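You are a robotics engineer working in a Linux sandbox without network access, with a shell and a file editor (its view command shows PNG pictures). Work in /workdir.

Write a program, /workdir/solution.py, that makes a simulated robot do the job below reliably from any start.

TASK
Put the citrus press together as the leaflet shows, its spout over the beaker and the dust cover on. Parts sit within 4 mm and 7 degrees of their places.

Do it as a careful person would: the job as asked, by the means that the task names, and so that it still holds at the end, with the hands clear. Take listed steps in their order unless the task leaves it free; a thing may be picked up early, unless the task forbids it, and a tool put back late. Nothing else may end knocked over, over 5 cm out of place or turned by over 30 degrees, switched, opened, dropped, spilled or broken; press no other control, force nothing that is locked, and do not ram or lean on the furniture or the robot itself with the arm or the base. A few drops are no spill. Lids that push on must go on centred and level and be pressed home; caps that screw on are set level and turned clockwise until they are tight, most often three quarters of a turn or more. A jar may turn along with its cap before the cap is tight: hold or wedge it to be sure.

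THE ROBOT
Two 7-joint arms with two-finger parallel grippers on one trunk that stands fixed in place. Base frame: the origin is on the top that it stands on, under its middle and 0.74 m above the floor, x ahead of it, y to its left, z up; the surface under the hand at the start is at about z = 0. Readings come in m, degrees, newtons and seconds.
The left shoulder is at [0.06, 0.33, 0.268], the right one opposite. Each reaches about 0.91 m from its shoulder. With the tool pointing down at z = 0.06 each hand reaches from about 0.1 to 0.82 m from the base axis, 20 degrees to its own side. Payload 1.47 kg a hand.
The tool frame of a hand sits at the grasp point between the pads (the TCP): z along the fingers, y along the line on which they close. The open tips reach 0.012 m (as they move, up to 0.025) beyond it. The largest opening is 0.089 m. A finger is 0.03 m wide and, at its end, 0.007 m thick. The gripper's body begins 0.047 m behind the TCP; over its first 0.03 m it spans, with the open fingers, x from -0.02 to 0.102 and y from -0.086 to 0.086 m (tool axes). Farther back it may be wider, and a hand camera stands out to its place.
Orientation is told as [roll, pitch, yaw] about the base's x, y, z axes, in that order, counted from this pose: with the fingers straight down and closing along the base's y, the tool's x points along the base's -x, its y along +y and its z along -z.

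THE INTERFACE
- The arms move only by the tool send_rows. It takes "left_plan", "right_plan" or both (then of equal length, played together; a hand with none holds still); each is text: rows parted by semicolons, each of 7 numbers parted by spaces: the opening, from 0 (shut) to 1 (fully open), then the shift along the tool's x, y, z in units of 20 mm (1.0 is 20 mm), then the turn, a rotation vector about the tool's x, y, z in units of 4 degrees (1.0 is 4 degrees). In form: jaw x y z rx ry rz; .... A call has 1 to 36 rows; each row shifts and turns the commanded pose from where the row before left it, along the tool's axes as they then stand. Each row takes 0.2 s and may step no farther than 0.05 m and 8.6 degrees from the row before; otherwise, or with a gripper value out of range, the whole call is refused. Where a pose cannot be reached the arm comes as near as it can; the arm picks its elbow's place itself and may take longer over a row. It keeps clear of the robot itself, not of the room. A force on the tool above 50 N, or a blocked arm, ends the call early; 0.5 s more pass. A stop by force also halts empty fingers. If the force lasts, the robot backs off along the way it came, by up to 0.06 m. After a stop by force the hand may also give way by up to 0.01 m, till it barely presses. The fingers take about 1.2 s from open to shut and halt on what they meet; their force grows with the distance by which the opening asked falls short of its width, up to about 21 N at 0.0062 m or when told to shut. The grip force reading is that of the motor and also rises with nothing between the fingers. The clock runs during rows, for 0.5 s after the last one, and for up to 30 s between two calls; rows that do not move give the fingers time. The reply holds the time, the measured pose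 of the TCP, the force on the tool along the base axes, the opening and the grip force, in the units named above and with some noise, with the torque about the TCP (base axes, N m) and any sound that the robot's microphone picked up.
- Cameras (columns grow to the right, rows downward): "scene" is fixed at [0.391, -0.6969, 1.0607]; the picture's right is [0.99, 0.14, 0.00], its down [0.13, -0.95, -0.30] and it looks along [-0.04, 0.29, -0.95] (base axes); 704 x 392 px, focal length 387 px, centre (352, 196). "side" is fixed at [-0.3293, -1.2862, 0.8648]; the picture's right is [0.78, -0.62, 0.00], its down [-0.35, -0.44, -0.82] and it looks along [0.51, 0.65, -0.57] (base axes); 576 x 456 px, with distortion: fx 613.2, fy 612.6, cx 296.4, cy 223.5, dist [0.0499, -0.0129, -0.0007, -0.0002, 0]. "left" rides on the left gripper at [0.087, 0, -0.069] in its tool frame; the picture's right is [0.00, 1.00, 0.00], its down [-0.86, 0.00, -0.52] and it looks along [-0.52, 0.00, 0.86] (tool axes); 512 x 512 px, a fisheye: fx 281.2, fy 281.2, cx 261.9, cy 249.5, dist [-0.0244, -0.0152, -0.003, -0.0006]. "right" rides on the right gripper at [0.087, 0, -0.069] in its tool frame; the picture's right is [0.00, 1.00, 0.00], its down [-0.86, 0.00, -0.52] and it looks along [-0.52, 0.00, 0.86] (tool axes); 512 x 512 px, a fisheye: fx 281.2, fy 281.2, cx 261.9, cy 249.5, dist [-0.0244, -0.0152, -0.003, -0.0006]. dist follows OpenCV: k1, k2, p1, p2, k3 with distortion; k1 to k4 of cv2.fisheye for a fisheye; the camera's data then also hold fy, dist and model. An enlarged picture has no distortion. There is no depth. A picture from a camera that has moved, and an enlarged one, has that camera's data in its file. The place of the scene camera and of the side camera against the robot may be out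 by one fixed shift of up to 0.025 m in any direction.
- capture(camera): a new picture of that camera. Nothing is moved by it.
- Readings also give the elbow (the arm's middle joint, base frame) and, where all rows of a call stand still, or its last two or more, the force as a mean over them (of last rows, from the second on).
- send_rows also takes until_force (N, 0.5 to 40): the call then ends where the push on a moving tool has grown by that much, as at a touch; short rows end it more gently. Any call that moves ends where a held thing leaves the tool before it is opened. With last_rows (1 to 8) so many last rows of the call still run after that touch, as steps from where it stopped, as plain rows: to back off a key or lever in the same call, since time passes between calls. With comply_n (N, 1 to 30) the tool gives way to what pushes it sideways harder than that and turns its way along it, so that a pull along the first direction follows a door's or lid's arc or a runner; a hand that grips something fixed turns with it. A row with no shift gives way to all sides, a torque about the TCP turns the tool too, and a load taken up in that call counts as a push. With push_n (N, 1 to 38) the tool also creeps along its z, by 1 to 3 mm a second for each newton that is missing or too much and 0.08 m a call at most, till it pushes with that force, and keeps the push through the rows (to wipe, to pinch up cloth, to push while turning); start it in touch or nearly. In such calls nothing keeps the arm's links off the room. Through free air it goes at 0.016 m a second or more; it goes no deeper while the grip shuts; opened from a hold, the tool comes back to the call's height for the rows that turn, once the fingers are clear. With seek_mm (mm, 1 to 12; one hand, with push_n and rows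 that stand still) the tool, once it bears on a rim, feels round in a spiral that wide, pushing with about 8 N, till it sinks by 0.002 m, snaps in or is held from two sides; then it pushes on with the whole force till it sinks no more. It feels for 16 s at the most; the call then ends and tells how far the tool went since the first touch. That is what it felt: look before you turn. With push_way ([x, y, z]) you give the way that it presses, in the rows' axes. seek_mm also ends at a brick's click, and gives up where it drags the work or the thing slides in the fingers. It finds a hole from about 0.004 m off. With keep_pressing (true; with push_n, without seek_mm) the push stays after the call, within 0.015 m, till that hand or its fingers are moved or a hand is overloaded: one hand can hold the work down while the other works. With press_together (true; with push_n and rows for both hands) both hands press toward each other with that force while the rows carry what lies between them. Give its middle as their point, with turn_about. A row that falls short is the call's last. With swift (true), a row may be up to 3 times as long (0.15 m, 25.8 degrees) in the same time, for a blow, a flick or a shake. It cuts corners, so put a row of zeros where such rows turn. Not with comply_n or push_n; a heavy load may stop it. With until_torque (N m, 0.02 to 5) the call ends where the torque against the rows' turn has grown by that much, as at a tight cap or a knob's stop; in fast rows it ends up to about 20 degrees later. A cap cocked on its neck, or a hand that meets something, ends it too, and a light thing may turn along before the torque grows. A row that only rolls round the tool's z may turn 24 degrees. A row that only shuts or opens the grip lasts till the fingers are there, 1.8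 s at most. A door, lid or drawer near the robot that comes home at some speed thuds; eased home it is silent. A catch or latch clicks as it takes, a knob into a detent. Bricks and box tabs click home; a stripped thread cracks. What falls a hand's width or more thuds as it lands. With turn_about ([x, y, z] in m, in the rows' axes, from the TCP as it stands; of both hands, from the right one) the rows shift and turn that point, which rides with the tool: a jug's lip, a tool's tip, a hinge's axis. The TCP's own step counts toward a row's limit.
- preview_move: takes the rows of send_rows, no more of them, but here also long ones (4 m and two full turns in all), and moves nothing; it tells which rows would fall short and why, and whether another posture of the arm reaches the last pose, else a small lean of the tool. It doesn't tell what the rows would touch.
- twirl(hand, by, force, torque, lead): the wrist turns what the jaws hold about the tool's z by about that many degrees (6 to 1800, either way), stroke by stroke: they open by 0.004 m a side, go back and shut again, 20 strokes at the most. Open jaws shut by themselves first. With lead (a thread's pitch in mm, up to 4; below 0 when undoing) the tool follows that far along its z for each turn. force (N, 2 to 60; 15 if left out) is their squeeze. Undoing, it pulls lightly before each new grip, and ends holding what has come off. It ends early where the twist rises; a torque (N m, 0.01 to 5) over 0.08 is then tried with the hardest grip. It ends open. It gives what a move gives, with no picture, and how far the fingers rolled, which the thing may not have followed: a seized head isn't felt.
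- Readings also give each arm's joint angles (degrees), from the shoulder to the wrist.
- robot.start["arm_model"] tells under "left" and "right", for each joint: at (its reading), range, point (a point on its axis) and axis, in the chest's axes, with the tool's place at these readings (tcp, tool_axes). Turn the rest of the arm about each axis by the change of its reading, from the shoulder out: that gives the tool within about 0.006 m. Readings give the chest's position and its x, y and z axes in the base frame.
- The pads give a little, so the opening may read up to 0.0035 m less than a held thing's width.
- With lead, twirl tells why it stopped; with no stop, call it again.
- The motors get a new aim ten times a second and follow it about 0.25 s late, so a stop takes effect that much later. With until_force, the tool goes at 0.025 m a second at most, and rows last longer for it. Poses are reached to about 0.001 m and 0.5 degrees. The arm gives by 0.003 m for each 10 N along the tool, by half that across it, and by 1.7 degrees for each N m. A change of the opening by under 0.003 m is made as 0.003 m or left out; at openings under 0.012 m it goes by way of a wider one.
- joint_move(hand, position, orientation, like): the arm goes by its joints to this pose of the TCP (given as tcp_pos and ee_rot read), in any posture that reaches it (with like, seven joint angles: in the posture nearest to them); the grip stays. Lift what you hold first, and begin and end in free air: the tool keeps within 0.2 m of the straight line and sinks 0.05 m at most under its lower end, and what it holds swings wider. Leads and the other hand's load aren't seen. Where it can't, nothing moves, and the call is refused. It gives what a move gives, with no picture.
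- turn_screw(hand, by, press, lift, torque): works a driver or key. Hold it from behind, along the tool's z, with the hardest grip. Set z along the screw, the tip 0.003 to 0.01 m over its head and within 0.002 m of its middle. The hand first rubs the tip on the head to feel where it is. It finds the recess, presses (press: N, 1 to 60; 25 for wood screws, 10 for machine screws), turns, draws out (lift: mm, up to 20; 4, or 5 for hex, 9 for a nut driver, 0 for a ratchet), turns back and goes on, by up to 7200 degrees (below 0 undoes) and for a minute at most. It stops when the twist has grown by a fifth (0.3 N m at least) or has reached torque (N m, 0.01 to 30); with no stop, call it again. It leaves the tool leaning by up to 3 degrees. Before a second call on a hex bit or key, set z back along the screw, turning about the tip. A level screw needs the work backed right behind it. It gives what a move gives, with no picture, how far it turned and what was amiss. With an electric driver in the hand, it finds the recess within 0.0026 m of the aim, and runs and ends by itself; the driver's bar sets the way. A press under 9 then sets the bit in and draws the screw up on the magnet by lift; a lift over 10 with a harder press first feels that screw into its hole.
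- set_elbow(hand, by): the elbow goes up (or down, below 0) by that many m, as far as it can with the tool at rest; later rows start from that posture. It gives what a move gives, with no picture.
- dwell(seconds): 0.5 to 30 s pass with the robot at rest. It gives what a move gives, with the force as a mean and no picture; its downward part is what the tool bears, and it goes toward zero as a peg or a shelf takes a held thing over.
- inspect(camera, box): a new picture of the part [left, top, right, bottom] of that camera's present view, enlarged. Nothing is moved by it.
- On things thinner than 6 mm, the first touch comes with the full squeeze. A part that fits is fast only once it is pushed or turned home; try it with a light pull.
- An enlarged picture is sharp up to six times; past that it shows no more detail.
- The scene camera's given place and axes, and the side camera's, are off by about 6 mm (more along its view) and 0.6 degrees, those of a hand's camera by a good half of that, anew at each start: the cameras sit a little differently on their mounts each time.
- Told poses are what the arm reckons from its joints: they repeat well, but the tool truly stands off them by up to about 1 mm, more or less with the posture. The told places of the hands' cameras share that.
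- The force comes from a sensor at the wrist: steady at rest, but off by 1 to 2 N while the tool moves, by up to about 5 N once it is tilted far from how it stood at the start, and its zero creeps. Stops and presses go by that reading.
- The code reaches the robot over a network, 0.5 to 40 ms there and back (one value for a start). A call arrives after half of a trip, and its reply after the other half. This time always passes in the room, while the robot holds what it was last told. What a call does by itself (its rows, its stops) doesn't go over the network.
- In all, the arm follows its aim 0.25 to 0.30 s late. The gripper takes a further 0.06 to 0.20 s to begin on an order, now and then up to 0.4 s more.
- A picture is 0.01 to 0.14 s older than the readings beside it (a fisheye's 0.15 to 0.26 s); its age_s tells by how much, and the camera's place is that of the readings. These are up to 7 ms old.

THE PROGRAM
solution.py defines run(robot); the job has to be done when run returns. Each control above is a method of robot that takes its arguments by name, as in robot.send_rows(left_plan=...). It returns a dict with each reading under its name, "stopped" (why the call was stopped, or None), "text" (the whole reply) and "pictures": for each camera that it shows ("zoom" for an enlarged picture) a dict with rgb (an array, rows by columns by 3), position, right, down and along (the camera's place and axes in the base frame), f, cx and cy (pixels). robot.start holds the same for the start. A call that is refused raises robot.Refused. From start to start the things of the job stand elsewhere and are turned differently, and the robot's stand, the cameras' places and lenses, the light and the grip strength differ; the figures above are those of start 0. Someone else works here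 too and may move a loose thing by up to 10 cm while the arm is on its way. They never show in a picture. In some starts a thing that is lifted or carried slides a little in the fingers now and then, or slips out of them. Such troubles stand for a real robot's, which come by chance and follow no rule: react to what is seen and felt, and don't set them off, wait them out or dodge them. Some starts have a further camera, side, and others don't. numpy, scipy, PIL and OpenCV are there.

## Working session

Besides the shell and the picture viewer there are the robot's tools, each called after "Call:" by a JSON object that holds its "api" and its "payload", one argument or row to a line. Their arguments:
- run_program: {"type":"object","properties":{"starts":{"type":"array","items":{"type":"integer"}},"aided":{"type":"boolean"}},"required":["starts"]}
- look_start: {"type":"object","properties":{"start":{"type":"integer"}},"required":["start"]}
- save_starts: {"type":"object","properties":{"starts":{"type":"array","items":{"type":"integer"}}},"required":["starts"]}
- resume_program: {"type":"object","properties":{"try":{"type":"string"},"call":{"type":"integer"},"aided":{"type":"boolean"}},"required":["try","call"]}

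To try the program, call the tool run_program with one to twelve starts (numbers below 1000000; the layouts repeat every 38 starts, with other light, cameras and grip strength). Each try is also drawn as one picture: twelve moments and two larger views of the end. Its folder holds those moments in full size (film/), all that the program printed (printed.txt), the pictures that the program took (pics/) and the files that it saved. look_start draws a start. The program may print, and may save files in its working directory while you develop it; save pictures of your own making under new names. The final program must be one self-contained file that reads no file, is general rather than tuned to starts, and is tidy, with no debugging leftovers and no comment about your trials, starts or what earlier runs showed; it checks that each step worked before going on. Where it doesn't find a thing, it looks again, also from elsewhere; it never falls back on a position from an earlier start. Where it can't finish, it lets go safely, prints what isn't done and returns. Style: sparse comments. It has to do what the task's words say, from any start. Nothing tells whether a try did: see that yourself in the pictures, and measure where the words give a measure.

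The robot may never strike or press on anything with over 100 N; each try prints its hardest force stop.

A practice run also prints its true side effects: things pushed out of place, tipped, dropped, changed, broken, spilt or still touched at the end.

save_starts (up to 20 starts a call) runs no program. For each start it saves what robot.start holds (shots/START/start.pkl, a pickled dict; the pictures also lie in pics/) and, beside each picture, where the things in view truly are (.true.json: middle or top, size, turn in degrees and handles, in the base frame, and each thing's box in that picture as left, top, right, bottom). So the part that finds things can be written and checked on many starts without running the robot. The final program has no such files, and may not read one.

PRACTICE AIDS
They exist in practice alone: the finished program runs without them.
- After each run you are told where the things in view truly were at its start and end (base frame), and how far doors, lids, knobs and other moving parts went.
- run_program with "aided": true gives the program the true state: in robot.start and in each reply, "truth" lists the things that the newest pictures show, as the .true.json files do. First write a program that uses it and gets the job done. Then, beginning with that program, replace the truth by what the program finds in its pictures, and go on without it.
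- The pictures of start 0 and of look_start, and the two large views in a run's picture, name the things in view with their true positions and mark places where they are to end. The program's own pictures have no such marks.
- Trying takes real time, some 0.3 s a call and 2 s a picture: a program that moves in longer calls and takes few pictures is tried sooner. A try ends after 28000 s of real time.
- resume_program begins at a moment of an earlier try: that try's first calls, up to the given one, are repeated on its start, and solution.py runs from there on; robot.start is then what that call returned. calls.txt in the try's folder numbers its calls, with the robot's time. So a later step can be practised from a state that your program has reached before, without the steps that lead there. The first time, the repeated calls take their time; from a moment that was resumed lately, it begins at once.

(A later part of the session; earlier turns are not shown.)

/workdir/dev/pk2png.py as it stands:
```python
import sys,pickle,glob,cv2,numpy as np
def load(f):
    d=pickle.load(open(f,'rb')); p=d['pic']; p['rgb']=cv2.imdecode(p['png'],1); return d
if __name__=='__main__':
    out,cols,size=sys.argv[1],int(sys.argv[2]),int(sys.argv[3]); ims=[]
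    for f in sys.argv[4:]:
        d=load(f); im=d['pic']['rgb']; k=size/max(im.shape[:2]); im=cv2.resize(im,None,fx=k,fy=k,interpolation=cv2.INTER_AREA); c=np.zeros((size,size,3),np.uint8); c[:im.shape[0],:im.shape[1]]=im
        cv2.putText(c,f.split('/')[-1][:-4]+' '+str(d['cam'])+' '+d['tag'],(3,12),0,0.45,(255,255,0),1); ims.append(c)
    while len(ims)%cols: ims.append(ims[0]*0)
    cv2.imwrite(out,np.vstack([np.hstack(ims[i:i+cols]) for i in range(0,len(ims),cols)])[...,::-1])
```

```bash
cd /workdir; python3 dev/sum.py runs/015_*
```

```text
== runs/015_start0 [178 394s] FAI
   [26 62s] MISHAP the left hand cannot look at the press TRUE [0.186, -0.214, 0.01] z[0.0, 0.019] tilt 0 yaw -125.0
   [46 88s]    after TRUE [0.186, -0.214, 0.01] z[0.0, 0.019] tilt 0 yaw -125.0
   [48 116s] MISHAP the left hand cannot look at the press TRUE [0.186, -0.214, 0.01] z[0.0, 0.019] tilt 0 yaw -125.0
   [68 140s]    after TRUE [0.186, -0.214, 0.01] z[0.0, 0.019] tilt 0 yaw -125.0
   [70 168s] MISHAP the left hand cannot look at the press TRUE [0.186, -0.214, 0.01] z[0.0, 0.019] tilt 0 yaw -125.0
   [90 193s]    after TRUE [0.186, -0.214, 0.01] z[0.0, 0.019] tilt 0 yaw -125.0
   [92 218s] MISHAP the left hand cannot look at the press TRUE [0.186, -0.214, 0.01] z[0.0, 0.019] tilt 0 yaw -125.0
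   [112 244s]    after TRUE [0.186, -0.214, 0.01] z[0.0, 0.019] tilt 0 yaw -125.0
   [114 269s] MISHAP the left hand cannot look at the press TRUE [0.186, -0.214, 0.01] z[0.0, 0.019] tilt 0 yaw -125.0
   [134 294s]    after TRUE [0.186, -0.214, 0.01] z[0.0, 0.019] tilt 0 yaw -125.0
   [136 318s] MISHAP the left hand cannot look at the press TRUE [0.186, -0.214, 0.01] z[0.0, 0.019] tilt 0 yaw -125.0
   [156 342s]    after TRUE [0.186, -0.214, 0.01] z[0.0, 0.019] tilt 0 yaw -125.0
   [158 369s] MISHAP the left hand cannot look at the press TRUE [0.186, -0.214, 0.01] z[0.0, 0.019] tilt 0 yaw -125.0
   [178 394s]    after TRUE [0.186, -0.214, 0.01] z[0.0, 0.019] tilt 0 yaw -125.0
   [178 394s] FAILED the dish is not fitted
== runs/015_start11 [372 612s] DON
   [24 34s] found bowl [(0.14, 0.56, 0.17), (0.02, 0.58, -0.65)] ERR[6.2 0.3 0.0 y2.4]
   [24 34s] found strainer [(0.09, 0.34, 0.29), (0.05, 0.07, 0.3)] False
   [105 177s] load beaker 0.37/0.50 width 56.4 (-0.1 0.0 0.4|-0.0 -0.0 -0.0) ERR[-0.8 -0.8 0.2]
   [110 186s] WAY spindle 3.5 right -35 10 [0.26 0.14]
   [155 261s] pushed spindle {} short -0.6 [-3.7 -2.9  8. ] ERR[-1.0 0.6 -0.6 y0.1] 
   [184 309s] MISHAP the strainer or the base was not found TRUE [0.334, 0.285, 0.015] z[0.0, 0.03] tilt 0 yaw -156.0
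   [207 338s] found strainer [(0.11, 0.33, 0.28), (0.04, 0.07, 0.3)] ERR[0.8 -1.5 0.0]
   [207 338s]    after TRUE [0.334, 0.285, 0.015] z[0.0, 0.03] tilt 0 yaw -156.0
   [212 353s] look strainer 0.34/1.00 (-0.4 0.9 0.0|0.0 0.0 0.0) ERR[0.5 -0.6 0.0]
   [214 355s] look strainer 0.05/1.00 (1.7 -3.2 0.0|0.0 0.0 -0.0) ERR[-44.9 19.2 0.0]
   [214 355s] MISHAP the strainer is not where it was TRUE [0.381, 0.262, 0.015] z[0.0, 0.03] tilt 0 yaw -156.0
   [237 385s] found strainer [(0.15, 0.38, 0.26), (0.04, 0.07, 0.3)] ERR[-0.4 -0.3 0.0]
   [237 385s]    after TRUE [0.381, 0.262, 0.015] z[0.0, 0.03] tilt 0 yaw -156.0
   [339 558s] load large cone 0.46/0.60 width 56.4 (0.7 0.1 0.3|0.0 -0.0 0.0) ERR[-0.9 0.4 0.3 tilt1]
  ok dish 1.0, beake 1.0, spind 1.0/0°, bowl 0.7/-1°, strai 1.4, paddl 1.0/0°, small 1.0/0°, large 1.4, cover 2.2
== runs/015_start13 [880 1609s] DO
      [57 t=100.2] send_rows STOP stopped in row 8 (right hand): the held thing left the tool; the commanded pose is now the measured one
      [57] heard thud
   [57 100s] MISHAP the dish slipped out of the fingers TRUE [0.358, -0.164, 0.01] z[0.0, 0.019] tilt 0 yaw -155.0
   [81 130s]    after TRUE [0.358, -0.164, 0.01] z[0.0, 0.019] tilt 0 yaw -155.0
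   [98 179s] press 0.37 (0.4 0.4 0.0|0.0 0.0 -0.0) ERR[-0.3 -0.5 0.0 y4.2]
   [103 186s] pushed dish {} short 5.9 [-0.7 -0.9  6.3] ERR[-0.7 -0.6 -0.1] 
   [105 204s] pushed dish {'seek_mm': 3} short 5.6 [-0.9 -3.4 10.8] ERR[-0.3 -0.2 -0.4] 
   [108 207s] press 0.37 (0.0 0.4 0.0|0.0 0.0 -0.0) ERR[-0.7 -0.5 0.0 y4.2]
   [113 213s] pushed dish {} short 5.7 [-2.3  0.8  6.9] ERR[-0.6 -0.5 -0.3] 
   [115 231s] pushed dish {'seek_mm': 3} short 5.6 [ 2.  -0.3  6.6] ERR[0.5 -0.8 -0.4] 
   [118 234s] press 0.36 (-0.1 0.4 0.0|0.0 0.0 -0.0) ERR[-1.1 -0.6 0.0 y4.2]
   [123 241s] pushed dish {} short 5.5 [-1.1 -0.6  6.2] ERR[-0.5 -0.7 -0.5] 
      [125 t=251.7] send_rows STOP stopped in row 4 (right hand): it sank and bears again, or is held from two sides; the commanded pose is now the measured one
   [125 252s] pushed dish {'seek_mm': 3} short -0.0 [ 0.3 -0.2  0.9] ERR[-0.1 -0.1 -0.0 tilt1] 
   [129 256s] NOT SEATED [0.76] (6.1 -3.0 0.1|0.0 0.1 1.5)
   [151 285s] pushed dish {} short 4.9 [-1.8  0.3  7. ] ERR[-0.0 -0.7 -0.1 tilt4] 
      [153 t=297.5] send_rows STOP stopped in row 4 (right hand): it sank and bears again, or is held from two sides; the commanded pose is now the measured one
   [153 298s] pushed dish {'seek_mm': 3} short 0.1 [0.6 0.1 1.4] ERR[0.1 -0.6 1.1 tilt6] 
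   [157 302s] NOT SEATED [0.44] (2.7 -5.1 0.6|0.5 2.9 2.6)
   [174 325s] press 0.35 (0.4 -0.3 0.0|0.0 0.0 -0.0) ERR[-0.7 -0.5 0.0 y4.1]
   [176 327s] load dish 0.71/0.44 width 6.9 (-0.3 1.0 -4.9|0.0 0.0 -0.0) ERR[-0.6 -0.5 -1.1 tilt1]
   [179 331s] pushed dish {} short 4.2 [-1.  -0.5  6.5] ERR[-1.3 -0.1 -1.8] 
   [181 349s] pushed dish {'seek_mm': 3} short 4.1 [-0.7  2.6  8.2] ERR[-0.7 -0.0 -1.9 tilt1] 
   [232 420s] press 0.39 (6.8 0.4 0.0|0.0 0.0 -0.1) ERR[-0.9 -1.1 0.0 y4.0]
   [237 426s] pushed spindle {} short 8.8 [-2.2  1.2  7.5] ERR[-0.7 -0.1 -0.2 y0.0] 
      [239 t=431.1] send_rows STOP stopped in row 4 (right hand): it sank and bears again, or is held from two sides; the commanded pose is now the measured one
   [239 431s] pushed spindle {'seek_mm': 3} short 0.0 [-0.3 -0.1  1.2] ERR[0.4 -1.0 0.0 y0.7] 
   [265 476s] pushed bowl {} short 5.0 [-4.7 -0.1  7.7] ERR[0.6 -0.6 1.0 y0.2 tilt1] 
      [267 t=482.6] send_rows STOP stopped in row 4 (right hand): it sank and bears again, or is held from two sides; the commanded pose is now the measured one
   [267 483s] pushed bowl {'seek_mm': 3} short 2.3 [-0.5  0.3  1. ] ERR[0.9 -0.6 3.3 y-0.4 tilt3] 
   [272 490s] load bowl 0.72/0.73 width 28.7 (0.2 0.4 -3.2|0.0 0.0 2.1) ERR[-0.1 -0.4 0.5 y-0.2]
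   [275 501s] pushed bowl {} short 5.2 [-3.4 -0.4  5.4] ERR[0.5 -0.7 0.2 y-0.3] 
      [277 t=509.7] send_rows STOP stopped in row 4 (right hand): it sank and bears again, or is held from two sides; the commanded pose is now the measured one
   [277 510s] pushed bowl {'seek_mm': 3} short 2.2 [-0.2  0.2  0.7] ERR[0.5 0.1 4.2 y0.2 tilt3] 
   [282 517s] load bowl 0.72/0.73 width 28.7 (0.1 -1.0 0.9|-3.0 -0.1 0.3) ERR[1.0 -0.5 3.3 y0.5 tilt3]
   [285 530s] pushed bowl {} short 5.4 [-4.6 -0.1  8. ] ERR[-0.2 -0.3 0.4 y0.0] 
      [287 t=539.6] send_rows STOP stopped in row 4 (right hand): it sank and bears again, or is held from two sides; the commanded pose is now the measured one
   [287 540s] pushed bowl {'seek_mm': 3} short 2.5 [-0.4  0.1  0.8] ERR[0.7 -0.6 3.5 y-0.5 tilt3] 
   [289 544s] MISHAP the bowl does not go home TRUE [0.259, -0.358, 0.224] z[0.198, 0.251] tilt 3 yaw 93.0
   [293 551s] load bowl 0.71/0.73 width 28.7 (-0.1 -0.9 0.1|-2.7 0.2 0.5) ERR[0.8 -0.0 3.4 y0.2 tilt3]
   [320 593s]    after TRUE [0.516, -0.118, 0.023] z[0.0, 0.045] tilt 0 yaw 120.0
   [343 647s] pushed bowl {} short 2.3 [-2.9 -0.5  5.7] ERR[0.2 -0.6 3.3 y0.2 tilt3] 
      [345 t=652.4] send_rows STOP stopped in row 4 (right hand): it sank and bears again, or is held from two sides; the commanded pose is now the measured one
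   [345 652s] pushed bowl {'seek_mm': 3} short 2.4 [0.9 0.7 0.3] ERR[0.8 -0.3 3.4 y-0.1 tilt3] 
   [350 660s] load bowl 0.71/0.72 width 28.7 (0.4 -1.0 0.4|-2.5 -0.2 0.1) ERR[1.4 -0.3 2.9 y-0.1 tilt2]
   [353 673s] pushed bowl {} short 2.5 [-5.3 -2.5  6.8] ERR[0.3 -0.6 3.5 y-0.1 tilt3] 
      [355 t=680.2] send_rows STOP stopped in row 4 (right hand): it sank and bears again, or is held from two sides; the commanded pose is now the measured one
   [355 680s] pushed bowl {'seek_mm': 3} short 2.3 [ 0.3 -0.2  0.3] ERR[0.6 -0.3 3.3 y0.2 tilt3] 
   [360 687s] load bowl 0.75/0.72 width 28.7 (-0.2 0.0 -2.6|-0.0 -0.0 1.3) ERR[-0.0 -0.4 -0.1 y-0.1]
   [363 698s] pushed bowl {} short 2.7 [-5.6 -2.1  6.1] ERR[0.7 0.1 2.7 y-3.4 tilt3] 
      [365 t=705.6] send_rows STOP stopped in row 4 (right hand): it sank and bears again, or is held from two sides; the commanded pose is now the measured one
   [365 706s] pushed bowl {'seek_mm': 3} short 2.2 [-0.7 -0.4  1.3] ERR[1.0 0.1 3.2 y-4.2 tilt3] 
   [367 711s] MISHAP the bowl does not go home TRUE [0.259, -0.358, 0.225] z[0.199, 0.25] tilt 2 yaw 97.0
   [398 759s]    after TRUE [0.517, -0.118, 0.023] z[0.0, 0.045] tilt 0 yaw 120.0
      [414 t=796.2] send_rows STOP stopped in row 4 (right hand): the held thing left the tool; the commanded pose is now the measured one
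   [414 796s] MISHAP the bowl slipped out of the fingers TRUE [0.513, -0.111, 0.023] z[0.0, 0.045] tilt 0 yaw 128.0
   [438 826s]    after TRUE [0.513, -0.111, 0.023] z[0.0, 0.045] tilt 0 yaw 128.0
      [452 t=861.8] send_rows STOP stopped in row 5 (right hand): the held thing left the tool; the commanded pose is now the measured one
   [452 862s] MISHAP the bowl slipped out of the fingers TRUE [0.512, -0.112, 0.023] z[0.0, 0.045] tilt 0 yaw 130.0
   [476 894s]    after TRUE [0.512, -0.112, 0.023] z[0.0, 0.045] tilt 0 yaw 130.0
   [498 945s] pushed bowl {} short 16.4 [ 0.1 -1.1 -1. ] ERR[-0.9 -0.1 1.4 y-7.1 tilt1] 
      [500 t=957.0] send_rows STOP stopped in row 4 (right hand): it sank and bears again, or is held from two sides; the commanded pose is now the measured one
   [500 957s] pushed bowl {'seek_mm': 3} short 2.8 [ 0.4 -0.2  1. ] ERR[-0.7 0.0 3.8 y-7.7 tilt3] 
   [505 964s] load bowl 0.64/0.70 width 26.7 (-0.4 -1.9 0.3|-2.3 0.5 7.8) ERR[1.4 -1.0 3.6 y0.6 tilt2]
   [508 978s] pushed bowl {} short 5.9 [-4.3 -1.   7.8] ERR[0.2 -0.6 0.9 y0.2] 
      [510 t=988.1] send_rows STOP stopped in row 4 (right hand): it sank and bears again, or is held from two sides; the commanded pose is now the measured one
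   [510 988s] pushed bowl {'seek_mm': 3} short 2.8 [ 0.9 -0.2  0.6] ERR[0.6 0.0 3.8 y0.4 tilt3] 
   [515 996s] load bowl 0.61/0.70 width 26.7 (-0.3 -0.6 0.1|-2.0 0.7 0.1) ERR[0.8 -0.2 3.5 y-0.1 tilt2]
   [518 1009s] pushed bowl {} short 3.9 [-4.1 -0.7  7.6] ERR[0.0 0.1 2.9 y-0.1 tilt2] 
   [520 1027s] pushed bowl {'seek_mm': 3} short 1.9 [ 0.1 -2.1  6.5] ERR[0.2 -0.7 2.9 y0.3 tilt3] 
   [524 1032s] SEATED bowl 0.37/0.37 (0.4 3.4 -0.0|0.1 -1.2 0.6) ERR[0.0 0.2 1.0 y0.6 tilt3] REL[0.3 2.0 94.0 y4 t3]
   [546 1070s] pushed strainer {} short 1.9 [-2.3 -3.   5.9] ERR[0.0 -0.4 0.9 tilt2] 
   [550 1075s] SEATED strainer 0.37/1.00 (-2.4 -0.3 -0.0|0.3 0.5 0.5) ERR[-0.7 1.7 -0.0 tilt3] REL[0.3 1.0 126.0 y103 t3]
   [550 1075s] NOT SEATED [0.63] (0.1 0.2 2.5|2.9 -1.0 0.5)
   [567 1096s] press 0.38 (-0.2 -0.5 0.0|0.0 0.0 -0.0) ERR[-1.1 -0.4 0.0 y3.8]
   [572 1106s] pushed strainer {} short 1.9 [-3.9  0.2  6.6] ERR[0.4 -0.8 -0.1 tilt2] 
   [576 1112s] SEATED strainer 0.36/1.00 (0.7 -1.8 -0.0|0.0 -0.3 -0.1) ERR[0.1 -1.9 1.0 tilt3] REL[0.3 1.0 125.0 y102 t3]
   [576 1112s] WAY paddle 6.6 right 24 26 [ 0.48 -0.21]
      [690 t=1283.4] send_rows STOP stopped in row 14 (right hand): the held thing left the tool; the commanded pose is now the measured one
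      [690] heard thud
   [690 1283s] MISHAP the large cone slipped out of the fingers TRUE [0.451, -0.463, 0.024] z[0.0, 0.048] tilt 0 yaw 135.0
   [714 1313s]    after TRUE [0.451, -0.463, 0.024] z[0.0, 0.048] tilt 0 yaw 135.0
   [760 1391s] pushed cover {} short 3.5 [-3.9 -1.2  6.6] ERR[-0.9 -0.1 2.5 tilt2] 
      [762 t=1401.1] send_rows STOP stopped in row 4 (right hand): the force on the tool passed its limit at 54 N (the readings are from after the stop); the commanded pose is now the me
   [762 1401s] pushed cover {'seek_mm': 3} short 1.6 [-0.1 -1.4  2.1] ERR[2.6 -1.4 2.6 tilt3] 
   [766 1406s] SEATED cover 0.28/1.00 (-2.9 3.6 -0.0|-0.0 0.8 0.1) ERR[-2.6 -2.1 1.0 tilt3] REL[2.3 2.0 139.0 y-175 t3]
   [766 1406s] NOT SEATED [0.46] (-0.7 2.2 1.4|-1.6 -1.1 0.1)
   [788 1433s] pushed cover {} short 2.4 [-3.3 -1.2  5.7] ERR[-0.3 0.5 1.4 tilt2] 
   [790 1451s] pushed cover {'seek_mm': 3} short 1.9 [-2.9  1.1  7.2] ERR[-0.1 0.7 -0.1 tilt2] 
   [794 1456s] SEATED cover 0.31/1.00 (-2.5 1.7 -0.0|0.2 -0.7 -3.4) ERR[-1.3 -0.2 1.0 tilt3] REL[0.3 1.0 139.0 y-178 t3]
   [794 1456s] NOT SEATED [0.61] (0.0 -0.8 2.6|-1.4 -2.5 -3.4)
   [811 1474s] press 0.38 (-1.2 -1.8 0.0|0.0 0.0 -0.1) ERR[2.9 -0.7 0.0 y3.6]
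   [816 1484s] pushed cover {} short 6.2 [-4.5 -1.8  7.9] ERR[1.3 -1.1 0.2 tilt1] 
   [818 1501s] pushed cover {'seek_mm': 3} short 1.3 [-5.2 -0.5  8.8] ERR[-0.1 -0.2 3.3 tilt3] 
   [822 1506s] SEATED cover 0.38/1.00 (-3.3 3.2 0.0|0.4 -1.2 0.3) ERR[-1.6 -0.0 2.0 tilt3] REL[0.3 0.0 138.0 y172 t3]
   [822 1506s] NOT SEATED [0.55] (-0.8 1.7 2.3|-0.8 -2.5 0.3)
   [839 1524s] press 0.38 (-1.0 0.1 0.0|0.0 0.0 -0.2) ERR[2.8 -1.6 0.0 y3.4]
   [844 1533s] pushed cover {} short 5.9 [-4.5 -1.3  8.5] ERR[1.1 0.0 0.9 tilt1] 
   [846 1551s] pushed cover {'seek_mm': 3} short 1.5 [-2.7 -0.6  6.3] ERR[0.1 0.8 3.5 tilt3] 
   [850 1556s] NOT SEATED [0.54] (-0.8 1.8 2.3|-0.5 -2.5 0.6)
   [872 1583s] pushed cover {} short 4.4 [-3.5 -0.9  6.2] ERR[0.1 -0.5 1.4 tilt1] 
   [874 1601s] pushed cover {'seek_mm': 3} short 1.9 [-5.6 -2.6  9.4] ERR[-0.6 -1.4 2.9 tilt3] 
   [878 1606s] SEATED cover 0.39/1.00 (-3.0 0.6 0.0|-0.4 0.1 1.3) ERR[-2.5 -1.0 1.0 tilt3] REL[-0.7 -0.0 139.0 y175 t3]
  ok dish 1.0, beake 1.0, spind 1.0/-1°, bowl 1.2/3° t3, strai 2.3 t3, paddl 1.0/-1°, small 1.0/-1°, large 1.2, cover 1.2 t3
== runs/015_start16 [177 372s] FAI
   [24 30s] WAY dish 4.4 right -35 8 [ 0.28 -0.21]
   [39 80s] load dish 0.35/0.38 width 5.1 (3.7 1.2 -0.6|-0.0 -0.0 -0.0) ERR[-0.9 -2.0 0.4 tilt3]
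   [47 98s] MISHAP the left hand cannot look at the press TRUE [0.281, -0.204, 0.01] z[0.0, 0.019] tilt 0 yaw 58.0
   [67 124s]    after TRUE [0.281, -0.204, 0.01] z[0.0, 0.019] tilt 0 yaw 58.0
   [69 149s] MISHAP the left hand cannot look at the press TRUE [0.281, -0.204, 0.01] z[0.0, 0.019] tilt 0 yaw 58.0
   [89 175s]    after TRUE [0.281, -0.204, 0.01] z[0.0, 0.019] tilt 0 yaw 58.0
   [91 201s] MISHAP the left hand cannot look at the press TRUE [0.281, -0.204, 0.01] z[0.0, 0.019] tilt 0 yaw 58.0
   [111 227s]    after TRUE [0.281, -0.204, 0.01] z[0.0, 0.019] tilt 0 yaw 58.0
   [113 250s] MISHAP the left hand cannot look at the press TRUE [0.281, -0.204, 0.01] z[0.0, 0.019] tilt 0 yaw 58.0
   [133 276s]    after TRUE [0.281, -0.204, 0.01] z[0.0, 0.019] tilt 0 yaw 58.0
   [135 298s] MISHAP the left hand cannot look at the press TRUE [0.281, -0.204, 0.01] z[0.0, 0.019] tilt 0 yaw 58.0
   [155 324s]    after TRUE [0.281, -0.204, 0.01] z[0.0, 0.019] tilt 0 yaw 58.0
   [157 347s] MISHAP the left hand cannot look at the press TRUE [0.281, -0.204, 0.01] z[0.0, 0.019] tilt 0 yaw 58.0
   [177 372s]    after TRUE [0.281, -0.204, 0.01] z[0.0, 0.019] tilt 0 yaw 58.0
   [177 372s] FAILED the dish is not fitted
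== runs/015_start2 [354 620s] DON
   [57 106s] MISHAP the dish cannot be brought there as it is held TRUE [0.19, -0.019, 0.04] z[0.03, 0.049] tilt 0 yaw -40.0
   [61 110s] load dish 0.68/0.69 width 7.1 (-0.6 0.3 -2.8|-0.0 -0.0 -0.0) ERR[-1.6 1.0 -0.2]
   [88 147s]    after TRUE [0.242, -0.004, 0.01] z[0.0, 0.019] tilt 0 yaw -45.0
   [180 317s] pushed spindle {} short 3.7 [0.  0.3 0. ] ERR[-1.2 1.4 -0.3 y-0.1] 
   [182 336s] pushed spindle {'seek_mm': 3} short -0.7 [2.9 2.2 9. ] ERR[-0.5 0.8 -0.7 y-0.3 tilt1] 
   [234 428s] load strainer 0.58/0.58 width 5.9 (-0.3 -0.0 -0.5|-0.0 0.0 0.0) ERR[-1.0 1.7 -0.3]
  ok dish 1.0, beake 2.2, spind 1.1/-1°, bowl 1.0/0°, strai 2.1, paddl 1.1/1°, small 1.1/-2°, large 1.2, cover 1.1
== runs/015_start5 [473 763s] DON
   [55 98s] MISHAP the dish cannot be brought there as it is held TRUE [0.168, 0.079, 0.04] z[0.031, 0.05] tilt 0 yaw 179.0
   [86 139s]    after TRUE [0.18, 0.085, 0.01] z[0.0, 0.019] tilt 0 yaw 179.0
   [117 198s] MISHAP the dish cannot be brought there as it is held TRUE [0.18, 0.085, 0.04] z[0.03, 0.05] tilt 0 yaw 178.0
   [148 244s]    after TRUE [0.521, 0.223, 0.01] z[0.0, 0.019] tilt 0 yaw -137.0
   [218 364s] pushed spindle {} short 8.0 [-1.2  1.7  6.3] ERR[-0.9 -0.3 -1.0 y-0.2 tilt1] 
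      [220 t=368.0] send_rows STOP stopped in row 4 (left hand): it sank and bears again, or is held from two sides; the commanded pose is now the measured one
   [220 368s] pushed spindle {'seek_mm': 3} short -1.0 [-0.5  0.   0.9] ERR[-0.9 -0.7 -1.0 y-0.4] 
   [246 412s] pushed bowl {} short 5.4 [-3.7  1.2  7.3] ERR[0.3 -0.5 0.4 y0.6] 
      [248 t=416.9] send_rows STOP stopped in row 4 (left hand): it sank and bears again, or is held from two sides; the commanded pose is now the measured one
   [248 417s] pushed bowl {'seek_mm': 3} short -0.2 [-0.4 -0.6  0.7] ERR[0.7 -1.2 -0.2 y2.7] 
   [287 475s] look paddle 0.08/0.10 (4.7 1.6 0.0|0.0 0.0 -15.5) ERR[-79.4 22.6 0.0 y-16.1]
   [287 475s] MISHAP the paddle is not where it was TRUE [0.438, -0.336, 0.006] z[0.0, 0.012] tilt 0 yaw 179.0
   [310 506s]    after TRUE [0.438, -0.336, 0.006] z[0.0, 0.012] tilt 0 yaw 179.0
      [326 t=534.9] send_rows STOP stopped in row 12 (right hand): the held thing left the tool; the commanded pose is now the measured one
      [326] heard thud
   [326 535s] MISHAP the paddle slipped out of the fingers TRUE [0.459, -0.222, 0.006] z[0.0, 0.012] tilt 0 yaw -147.0
   [350 565s]    after TRUE [0.459, -0.222, 0.006] z[0.0, 0.012] tilt 0 yaw -147.0
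  ok dish 0.4, beake 0.4, spind 0.9/0°, bowl 0.9/-2°, strai 1.3, paddl 0.2/0°, small 0.9/1°, large 1.3, cover 2.1
== runs/015_start7 [459 768s] DON
   [55 108s] MISHAP the dish cannot be brought there as it is held TRUE [0.158, 0.079, 0.04] z[0.03, 0.049] tilt 0 yaw 164.0
   [86 150s]    after TRUE [0.16, 0.08, 0.01] z[0.0, 0.019] tilt 0 yaw 164.0
   [100 197s] MISHAP the dish cannot be brought there as it is held TRUE [0.16, 0.079, 0.04] z[0.03, 0.049] tilt 0 yaw 163.0
   [104 202s] load dish 0.62/0.65 width 7.7 (0.1 -0.1 -0.3|-0.0 0.0 0.0) ERR[0.9 -1.6 0.5]
   [131 239s]    after TRUE [0.3, -0.039, 0.01] z[0.0, 0.019] tilt 0 yaw 149.0
   [167 308s] load dish 0.67/0.68 width 7.3 (0.1 -0.1 -0.4|-0.0 0.0 0.0) ERR[1.4 2.1 -0.2 tilt2]
   [193 350s] load beaker 0.39/0.52 width 55.7 (0.3 0.3 0.4|0.0 0.0 -0.0) ERR[0.5 -0.9 0.3]
   [217 385s] load spindle 0.65/0.62 width 9.9 (-0.2 0.1 -0.1|0.0 -0.0 0.0) ERR[-0.0 -2.0 -0.2 y0.5]
   [266 463s] load strainer 0.51/0.58 width 5.5 (-0.2 -0.3 -9.5|0.0 -0.0 0.0) ERR[-0.7 -0.7 0.6 tilt2]
   [268 470s] MISHAP the strainer met no seat TRUE [0.492, 0.05, 0.141] z[0.125, 0.158] tilt 1 yaw -126.0
   [272 477s] load strainer 0.65/0.58 width 5.5 (0.3 0.4 3.3|0.0 -0.0 0.0) ERR[1.1 -0.8 0.7 tilt1]
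   [299 516s]    after TRUE [0.341, 0.22, 0.015] z[0.0, 0.03] tilt 0 yaw -101.0
   [316 544s] load strainer 0.56/0.55 width 5.5 (-0.3 0.3 -5.8|0.0 0.0 0.0) ERR[0.6 1.3 1.1 tilt1]
      [337 t=575.8] send_rows STOP stopped in row 4 (left hand): the held thing left the tool; the commanded pose is now the measured one
   [337 576s] MISHAP the paddle slipped out of the fingers TRUE [0.213, -0.244, 0.006] z[0.0, 0.012] tilt 0 yaw 160.0
   [361 608s]    after TRUE [0.213, -0.244, 0.006] z[0.0, 0.012] tilt 0 yaw 160.0
   [380 647s] load paddle 0.74/0.76 width 25.5 (0.7 -0.5 0.2|-0.0 0.0 -0.2) ERR[1.9 0.8 0.9 y0.1]
   [404 684s] load small cone 0.67/0.76 width 39.2 (-0.7 0.7 -4.9|-0.0 -0.0 -0.0) ERR[1.4 1.7 -0.4]
   [428 721s] load large cone 0.60/0.59 width 56.3 (0.1 0.9 -0.1|-0.0 -0.0 0.0) ERR[1.6 1.3 0.1]
  ok dish 1.3, beake 2.2, spind 0.6/1°, bowl 1.0/1°, strai 1.6, paddl 0.6/1°, small 0.6/5°, large 1.6, cover 2.9
== runs/015_start8 [288 470s] DON
   [63 109s] pushed dish {} short -0.0 [-1.3 -4.6  9.7] ERR[-0.7 -1.5 -0.0 tilt1] 
   [113 180s] pushed spindle {} short 5.7 [ 0.3  0.  -0.4] ERR[-0.3 -1.3 -0.3 y-0.4] 
   [115 198s] pushed spindle {'seek_mm': 3} short -0.3 [0.4 5.  5.6] ERR[0.2 -0.9 -0.3 y0.5 tilt1] 
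  ok dish 1.3, beake 1.3, spind 0.1/-1°, bowl 0.1/0°, strai 2.3, paddl 0.1/0°, small 1.1/-1°, large 0.1, cover 1.5
```

```bash
cd /workdir; sed -n 1,32p runs/015_start13/log.txt | cut -c1-150; echo; grep -n -A8 "load strainer 0.51" runs/015_start7/log.txt | cut -c1-170; grep -B6 "load strainer 0.51" runs/015_start7/log.txt | cut -c1-170; grep -h "calibrated" runs/015*/log.txt
```

```text
[24 31s] found base [(0.31, 0.31, -0.36), (0.13, 0.32, -0.39)] ERR[0.8 -1.3 0.0 y4.1]
[24 31s] found dish [(0.47, 0.33, -0.14), (0.09, 0.39, 0.14)] ERR[1.5 0.0 0.0]
[24 31s] found beaker [(0.43, 0.42, -0.51), (0.16, 0.21, 0.22)] ERR[2.0 -0.9 0.0]
[24 31s] found spindle [(0.46, 0.22, -0.27), (0.18, 0.16, -0.52)] ERR[0.4 -0.3 0.0 y5.4]
[24 31s] found bowl [(0.47, 0.51, -0.11)] ERR[1.7 -0.8 0.0 y-0.3]
[24 31s] found strainer [(0.44, 0.28, 0.0), (0.07, 0.5, -0.13)] ERR[0.8 -0.1 0.0]
[24 31s] found paddle [(0.42, 0.19, -0.4), (0.06, 0.73, -0.64)] ERR[1.2 -1.0 0.0 y0.0]
[24 31s] found small cone [(0.44, 0.33, -0.52), (0.07, 0.42, 0.25)] ERR[1.5 -1.0 0.0]
[24 31s] found large cone [(0.32, 0.4, -0.69), (0.11, 0.2, 0.3)] ERR[2.5 -2.1 0.0]
[24 31s] found cover [(0.43, 0.18, -0.53), (0.1, 0.7, -0.48)] ERR[0.2 -1.9 0.0]
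[24 31s] WAY dish 0.6 right 0 8 False
[29 63s] calib view [0.8] (0.2 2.4 1.4|0.0 0.0 -4.5)
[32 67s] calib view [0.69] (0.4 2.9 0.6|0.0 0.0 -4.1)
[35 72s] calib view [0.63] (-0.8 1.2 0.4|0.0 0.0 -2.9)
[38 76s] calib view [0.68] (1.3 -0.8 1.0|0.0 0.0 -4.4)
[41 80s] calib view [0.75] (1.4 -0.2 0.6|0.0 0.0 -4.4)
[41 80s] calibrated right [0.8  0.75 0.72 0.69 0.74] (0.4 -2.2 -6.0|0.3 -0.2 -0.2) ERR[-0.3 -0.5 0.0 y-0.3]
[48 90s] look dish 0.79/1.00 (-1.4 -0.1 0.0|0.0 0.0 0.0) ERR[0.2 -0.1 0.0]
[50 92s] look dish 0.73/1.00 (-0.1 -0.3 0.0|0.0 0.0 -0.0) ERR[0.1 -0.4 0.0]
[53 96s] closed on dish width 7.3 off (-0.5 -0.1 0.1|-0.2 -0.1 -0.0) [ 0.1 -0.2  0.1]
[54 96s] ref [0.7] (-0.2 0.3 -0.0|0.2 0.1 0.1) bias (0.0 0.1 0.1|-0.0 -0.0 0.0)
   [57 t=100.2] send_rows STOP stopped in row 8 (right hand): the held thing left the tool; the commanded pose is now the measured one
   [57] heard thud
[57 100s] MISHAP the dish slipped out of the fingers TRUE [0.358, -0.164, 0.01] z[0.0, 0.019] tilt 0 yaw -155.0
[81 130s] found base [(0.3, 0.31, -0.36)] ERR[0.1 -0.8 0.0 y4.2]
[81 130s] found dish [(0.48, 0.36, -0.16), (0.09, 0.39, 0.14)] ERR[0.3 -0.9 0.0]
[81 130s] found beaker [(0.41, 0.42, -0.51), (0.17, 0.42, -0.52)] ERR[0.9 -0.4 0.0]
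[81 130s] found spindle [(0.43, 0.22, -0.27), (0.16, 0.16, -0.52)] ERR[-0.0 -0.1 0.0 y3.6]
[81 130s] found bowl [(0.46, 0.51, -0.11), (0.09, 0.37, 0.65)] ERR[0.6 -0.8 0.0 y-0.2]
[81 130s] found strainer [(0.41, 0.28, 0.0), (0.07, 0.51, -0.08)] ERR[0.2 -0.5 0.0]
[81 130s] found paddle [(0.42, 0.19, -0.4), (0.05, 0.38, -0.14)] ERR[0.6 -0.8 0.0 y-0.4]
[81 130s] found small cone [(0.42, 0.33, -0.52), (0.07, 0.42, 0.25)] ERR[0.9 0.1 0.0]

104:[266 463s] load strainer 0.51/0.58 width 5.5 (-0.2 -0.3 -9.5|0.0 -0.0 0.0) ERR[-0.7 -0.7 0.6 tilt2]
105-[268 470s] touch strainer False short -3.3 [ 0.9 -0.7  3.1] ERR[0.1 -1.4 -2.3 tilt1]
106-[268 470s] MISHAP the strainer met no seat TRUE [0.492, 0.05, 0.141] z[0.125, 0.158] tilt 1 yaw -126.0
107-[272 477s] load strainer 0.65/0.58 width 5.5 (0.3 0.4 3.3|0.0 -0.0 0.0) ERR[1.1 -0.8 0.7 tilt1]
108-[299 516s] found strainer [(0.29, 0.34, 0.22), (0.04, 0.08, 0.3)] ERR[0.6 -1.0 0.0]
109-[299 516s] found paddle [(0.36, 0.21, -0.24), (0.04, 0.43, 0.4)] ERR[1.0 -1.9 0.0 y0.2]
110-[299 516s] found small cone [(0.28, 0.26, 0.06), (0.09, 0.44, 0.83)] ERR[-0.2 -0.6 0.0]
111-[299 516s] found large cone [(0.32, 0.12, -0.03), (0.14, 0.26, 0.6)] ERR[-0.6 -0.3 0.0]
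112-[299 516s] found cover [(0.31, 0.42, -0.13)] ERR[1.0 0.1 0.0]
[254 447s] look strainer 0.64/1.00 (-0.6 -1.0 0.0|0.0 0.0 -0.0) ERR[1.3 -0.6 0.0]
[256 449s] look strainer 0.58/1.00 (-0.1 -0.1 0.0|0.0 0.0 -0.1) ERR[1.2 -0.7 0.0]
[259 454s] closed on strainer width 5.5 off (0.3 0.2 0.0|0.0 -0.1 0.2) [-0.1  0.   0.3]
[260 454s] ref [0.59] (-0.1 -0.4 -0.0|-0.0 0.1 -0.1) bias (0.1 0.0 0.2|0.0 -0.0 0.0)
[264 461s] press 0.67 (-0.3 -0.4 0.0|0.0 0.0 0.0) ERR[-0.1 -0.8 0.0 y0.4]
[264 461s]   anchor spindle [0.72] (0.1 -0.3 0.0|-0.0 -0.0 0.0) ERR[0.7 -0.6 -0.0 y-0.5]
[266 463s] load strainer 0.51/0.58 width 5.5 (-0.2 -0.3 -9.5|0.0 -0.0 0.0) ERR[-0.7 -0.7 0.6 tilt2]
[41 84s] calibrated right [0.79 0.79 0.78 0.73 0.74] (-3.4 -2.0 3.3|-0.2 -0.1 0.2) ERR[-0.2 1.0 0.0 y-0.2]
[86 150s] calibrated left [0.76 0.75 0.79 0.69 0.76] (-0.1 -1.0 3.4|0.2 0.3 -0.3) ERR[-0.6 -0.3 0.0 y0.1]
[41 80s] calibrated right [0.8  0.75 0.72 0.69 0.74] (0.4 -2.2 -6.0|0.3 -0.2 -0.2) ERR[-0.3 -0.5 0.0 y-0.3]
[43 87s] calibrated left [0.8  0.74 0.74 0.72 0.79] (1.8 -3.7 -0.2|-0.3 -0.1 -0.0) ERR[-1.0 0.5 0.0 y0.3]
[133 246s] calibrated right [0.74 0.69 0.74 0.73 0.77] (-1.3 1.7 4.6|-0.3 0.1 0.4) ERR[-1.0 0.4 0.0 y0.1]
[41 79s] calibrated right [0.8  0.79 0.76 0.77 0.8 ] (0.2 0.9 1.9|-0.1 0.2 -0.1) ERR[-0.7 0.2 0.0 y-0.3]
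[103 180s] calibrated left [0.81 0.8  0.77 0.71 0.77] (0.9 0.9 -1.3|-0.0 0.1 0.2) ERR[-0.3 -1.0 0.0 y-0.2]
[41 89s] calibrated right [0.78 0.74 0.78 0.7  0.74] (0.4 -0.9 1.1|-0.3 0.2 -0.3) ERR[0.7 -1.2 0.0 y0.4]
[148 284s] calibrated left [0.79 0.78 0.82 0.74 0.83] (-0.4 1.3 4.4|0.0 0.3 0.3) ERR[1.7 1.1 0.0 y0.5]
[41 80s] calibrated right [0.78 0.76 0.77 0.75 0.8 ] (0.9 -3.9 -0.3|0.2 0.1 -0.4) ERR[-0.4 -0.4 0.0 y-0.2]
[213 356s] calibrated left [0.73 0.72 0.71 0.69 0.74] (-2.4 0.9 -2.4|0.2 0.1 0.1) ERR[-0.6 -0.5 0.0 y-0.6]
```

```bash
cd /workdir; python3 dev/pk2png.py tmp/a.png 4 380 runs/015_start11/v00{07,10,13,18,21,24}.pkl runs/015_start11/v0212.pkl runs/015_start11/v0214.pkl runs/015_start13/v00{29,32,35,38}.pkl
```

```text
(no output)
```

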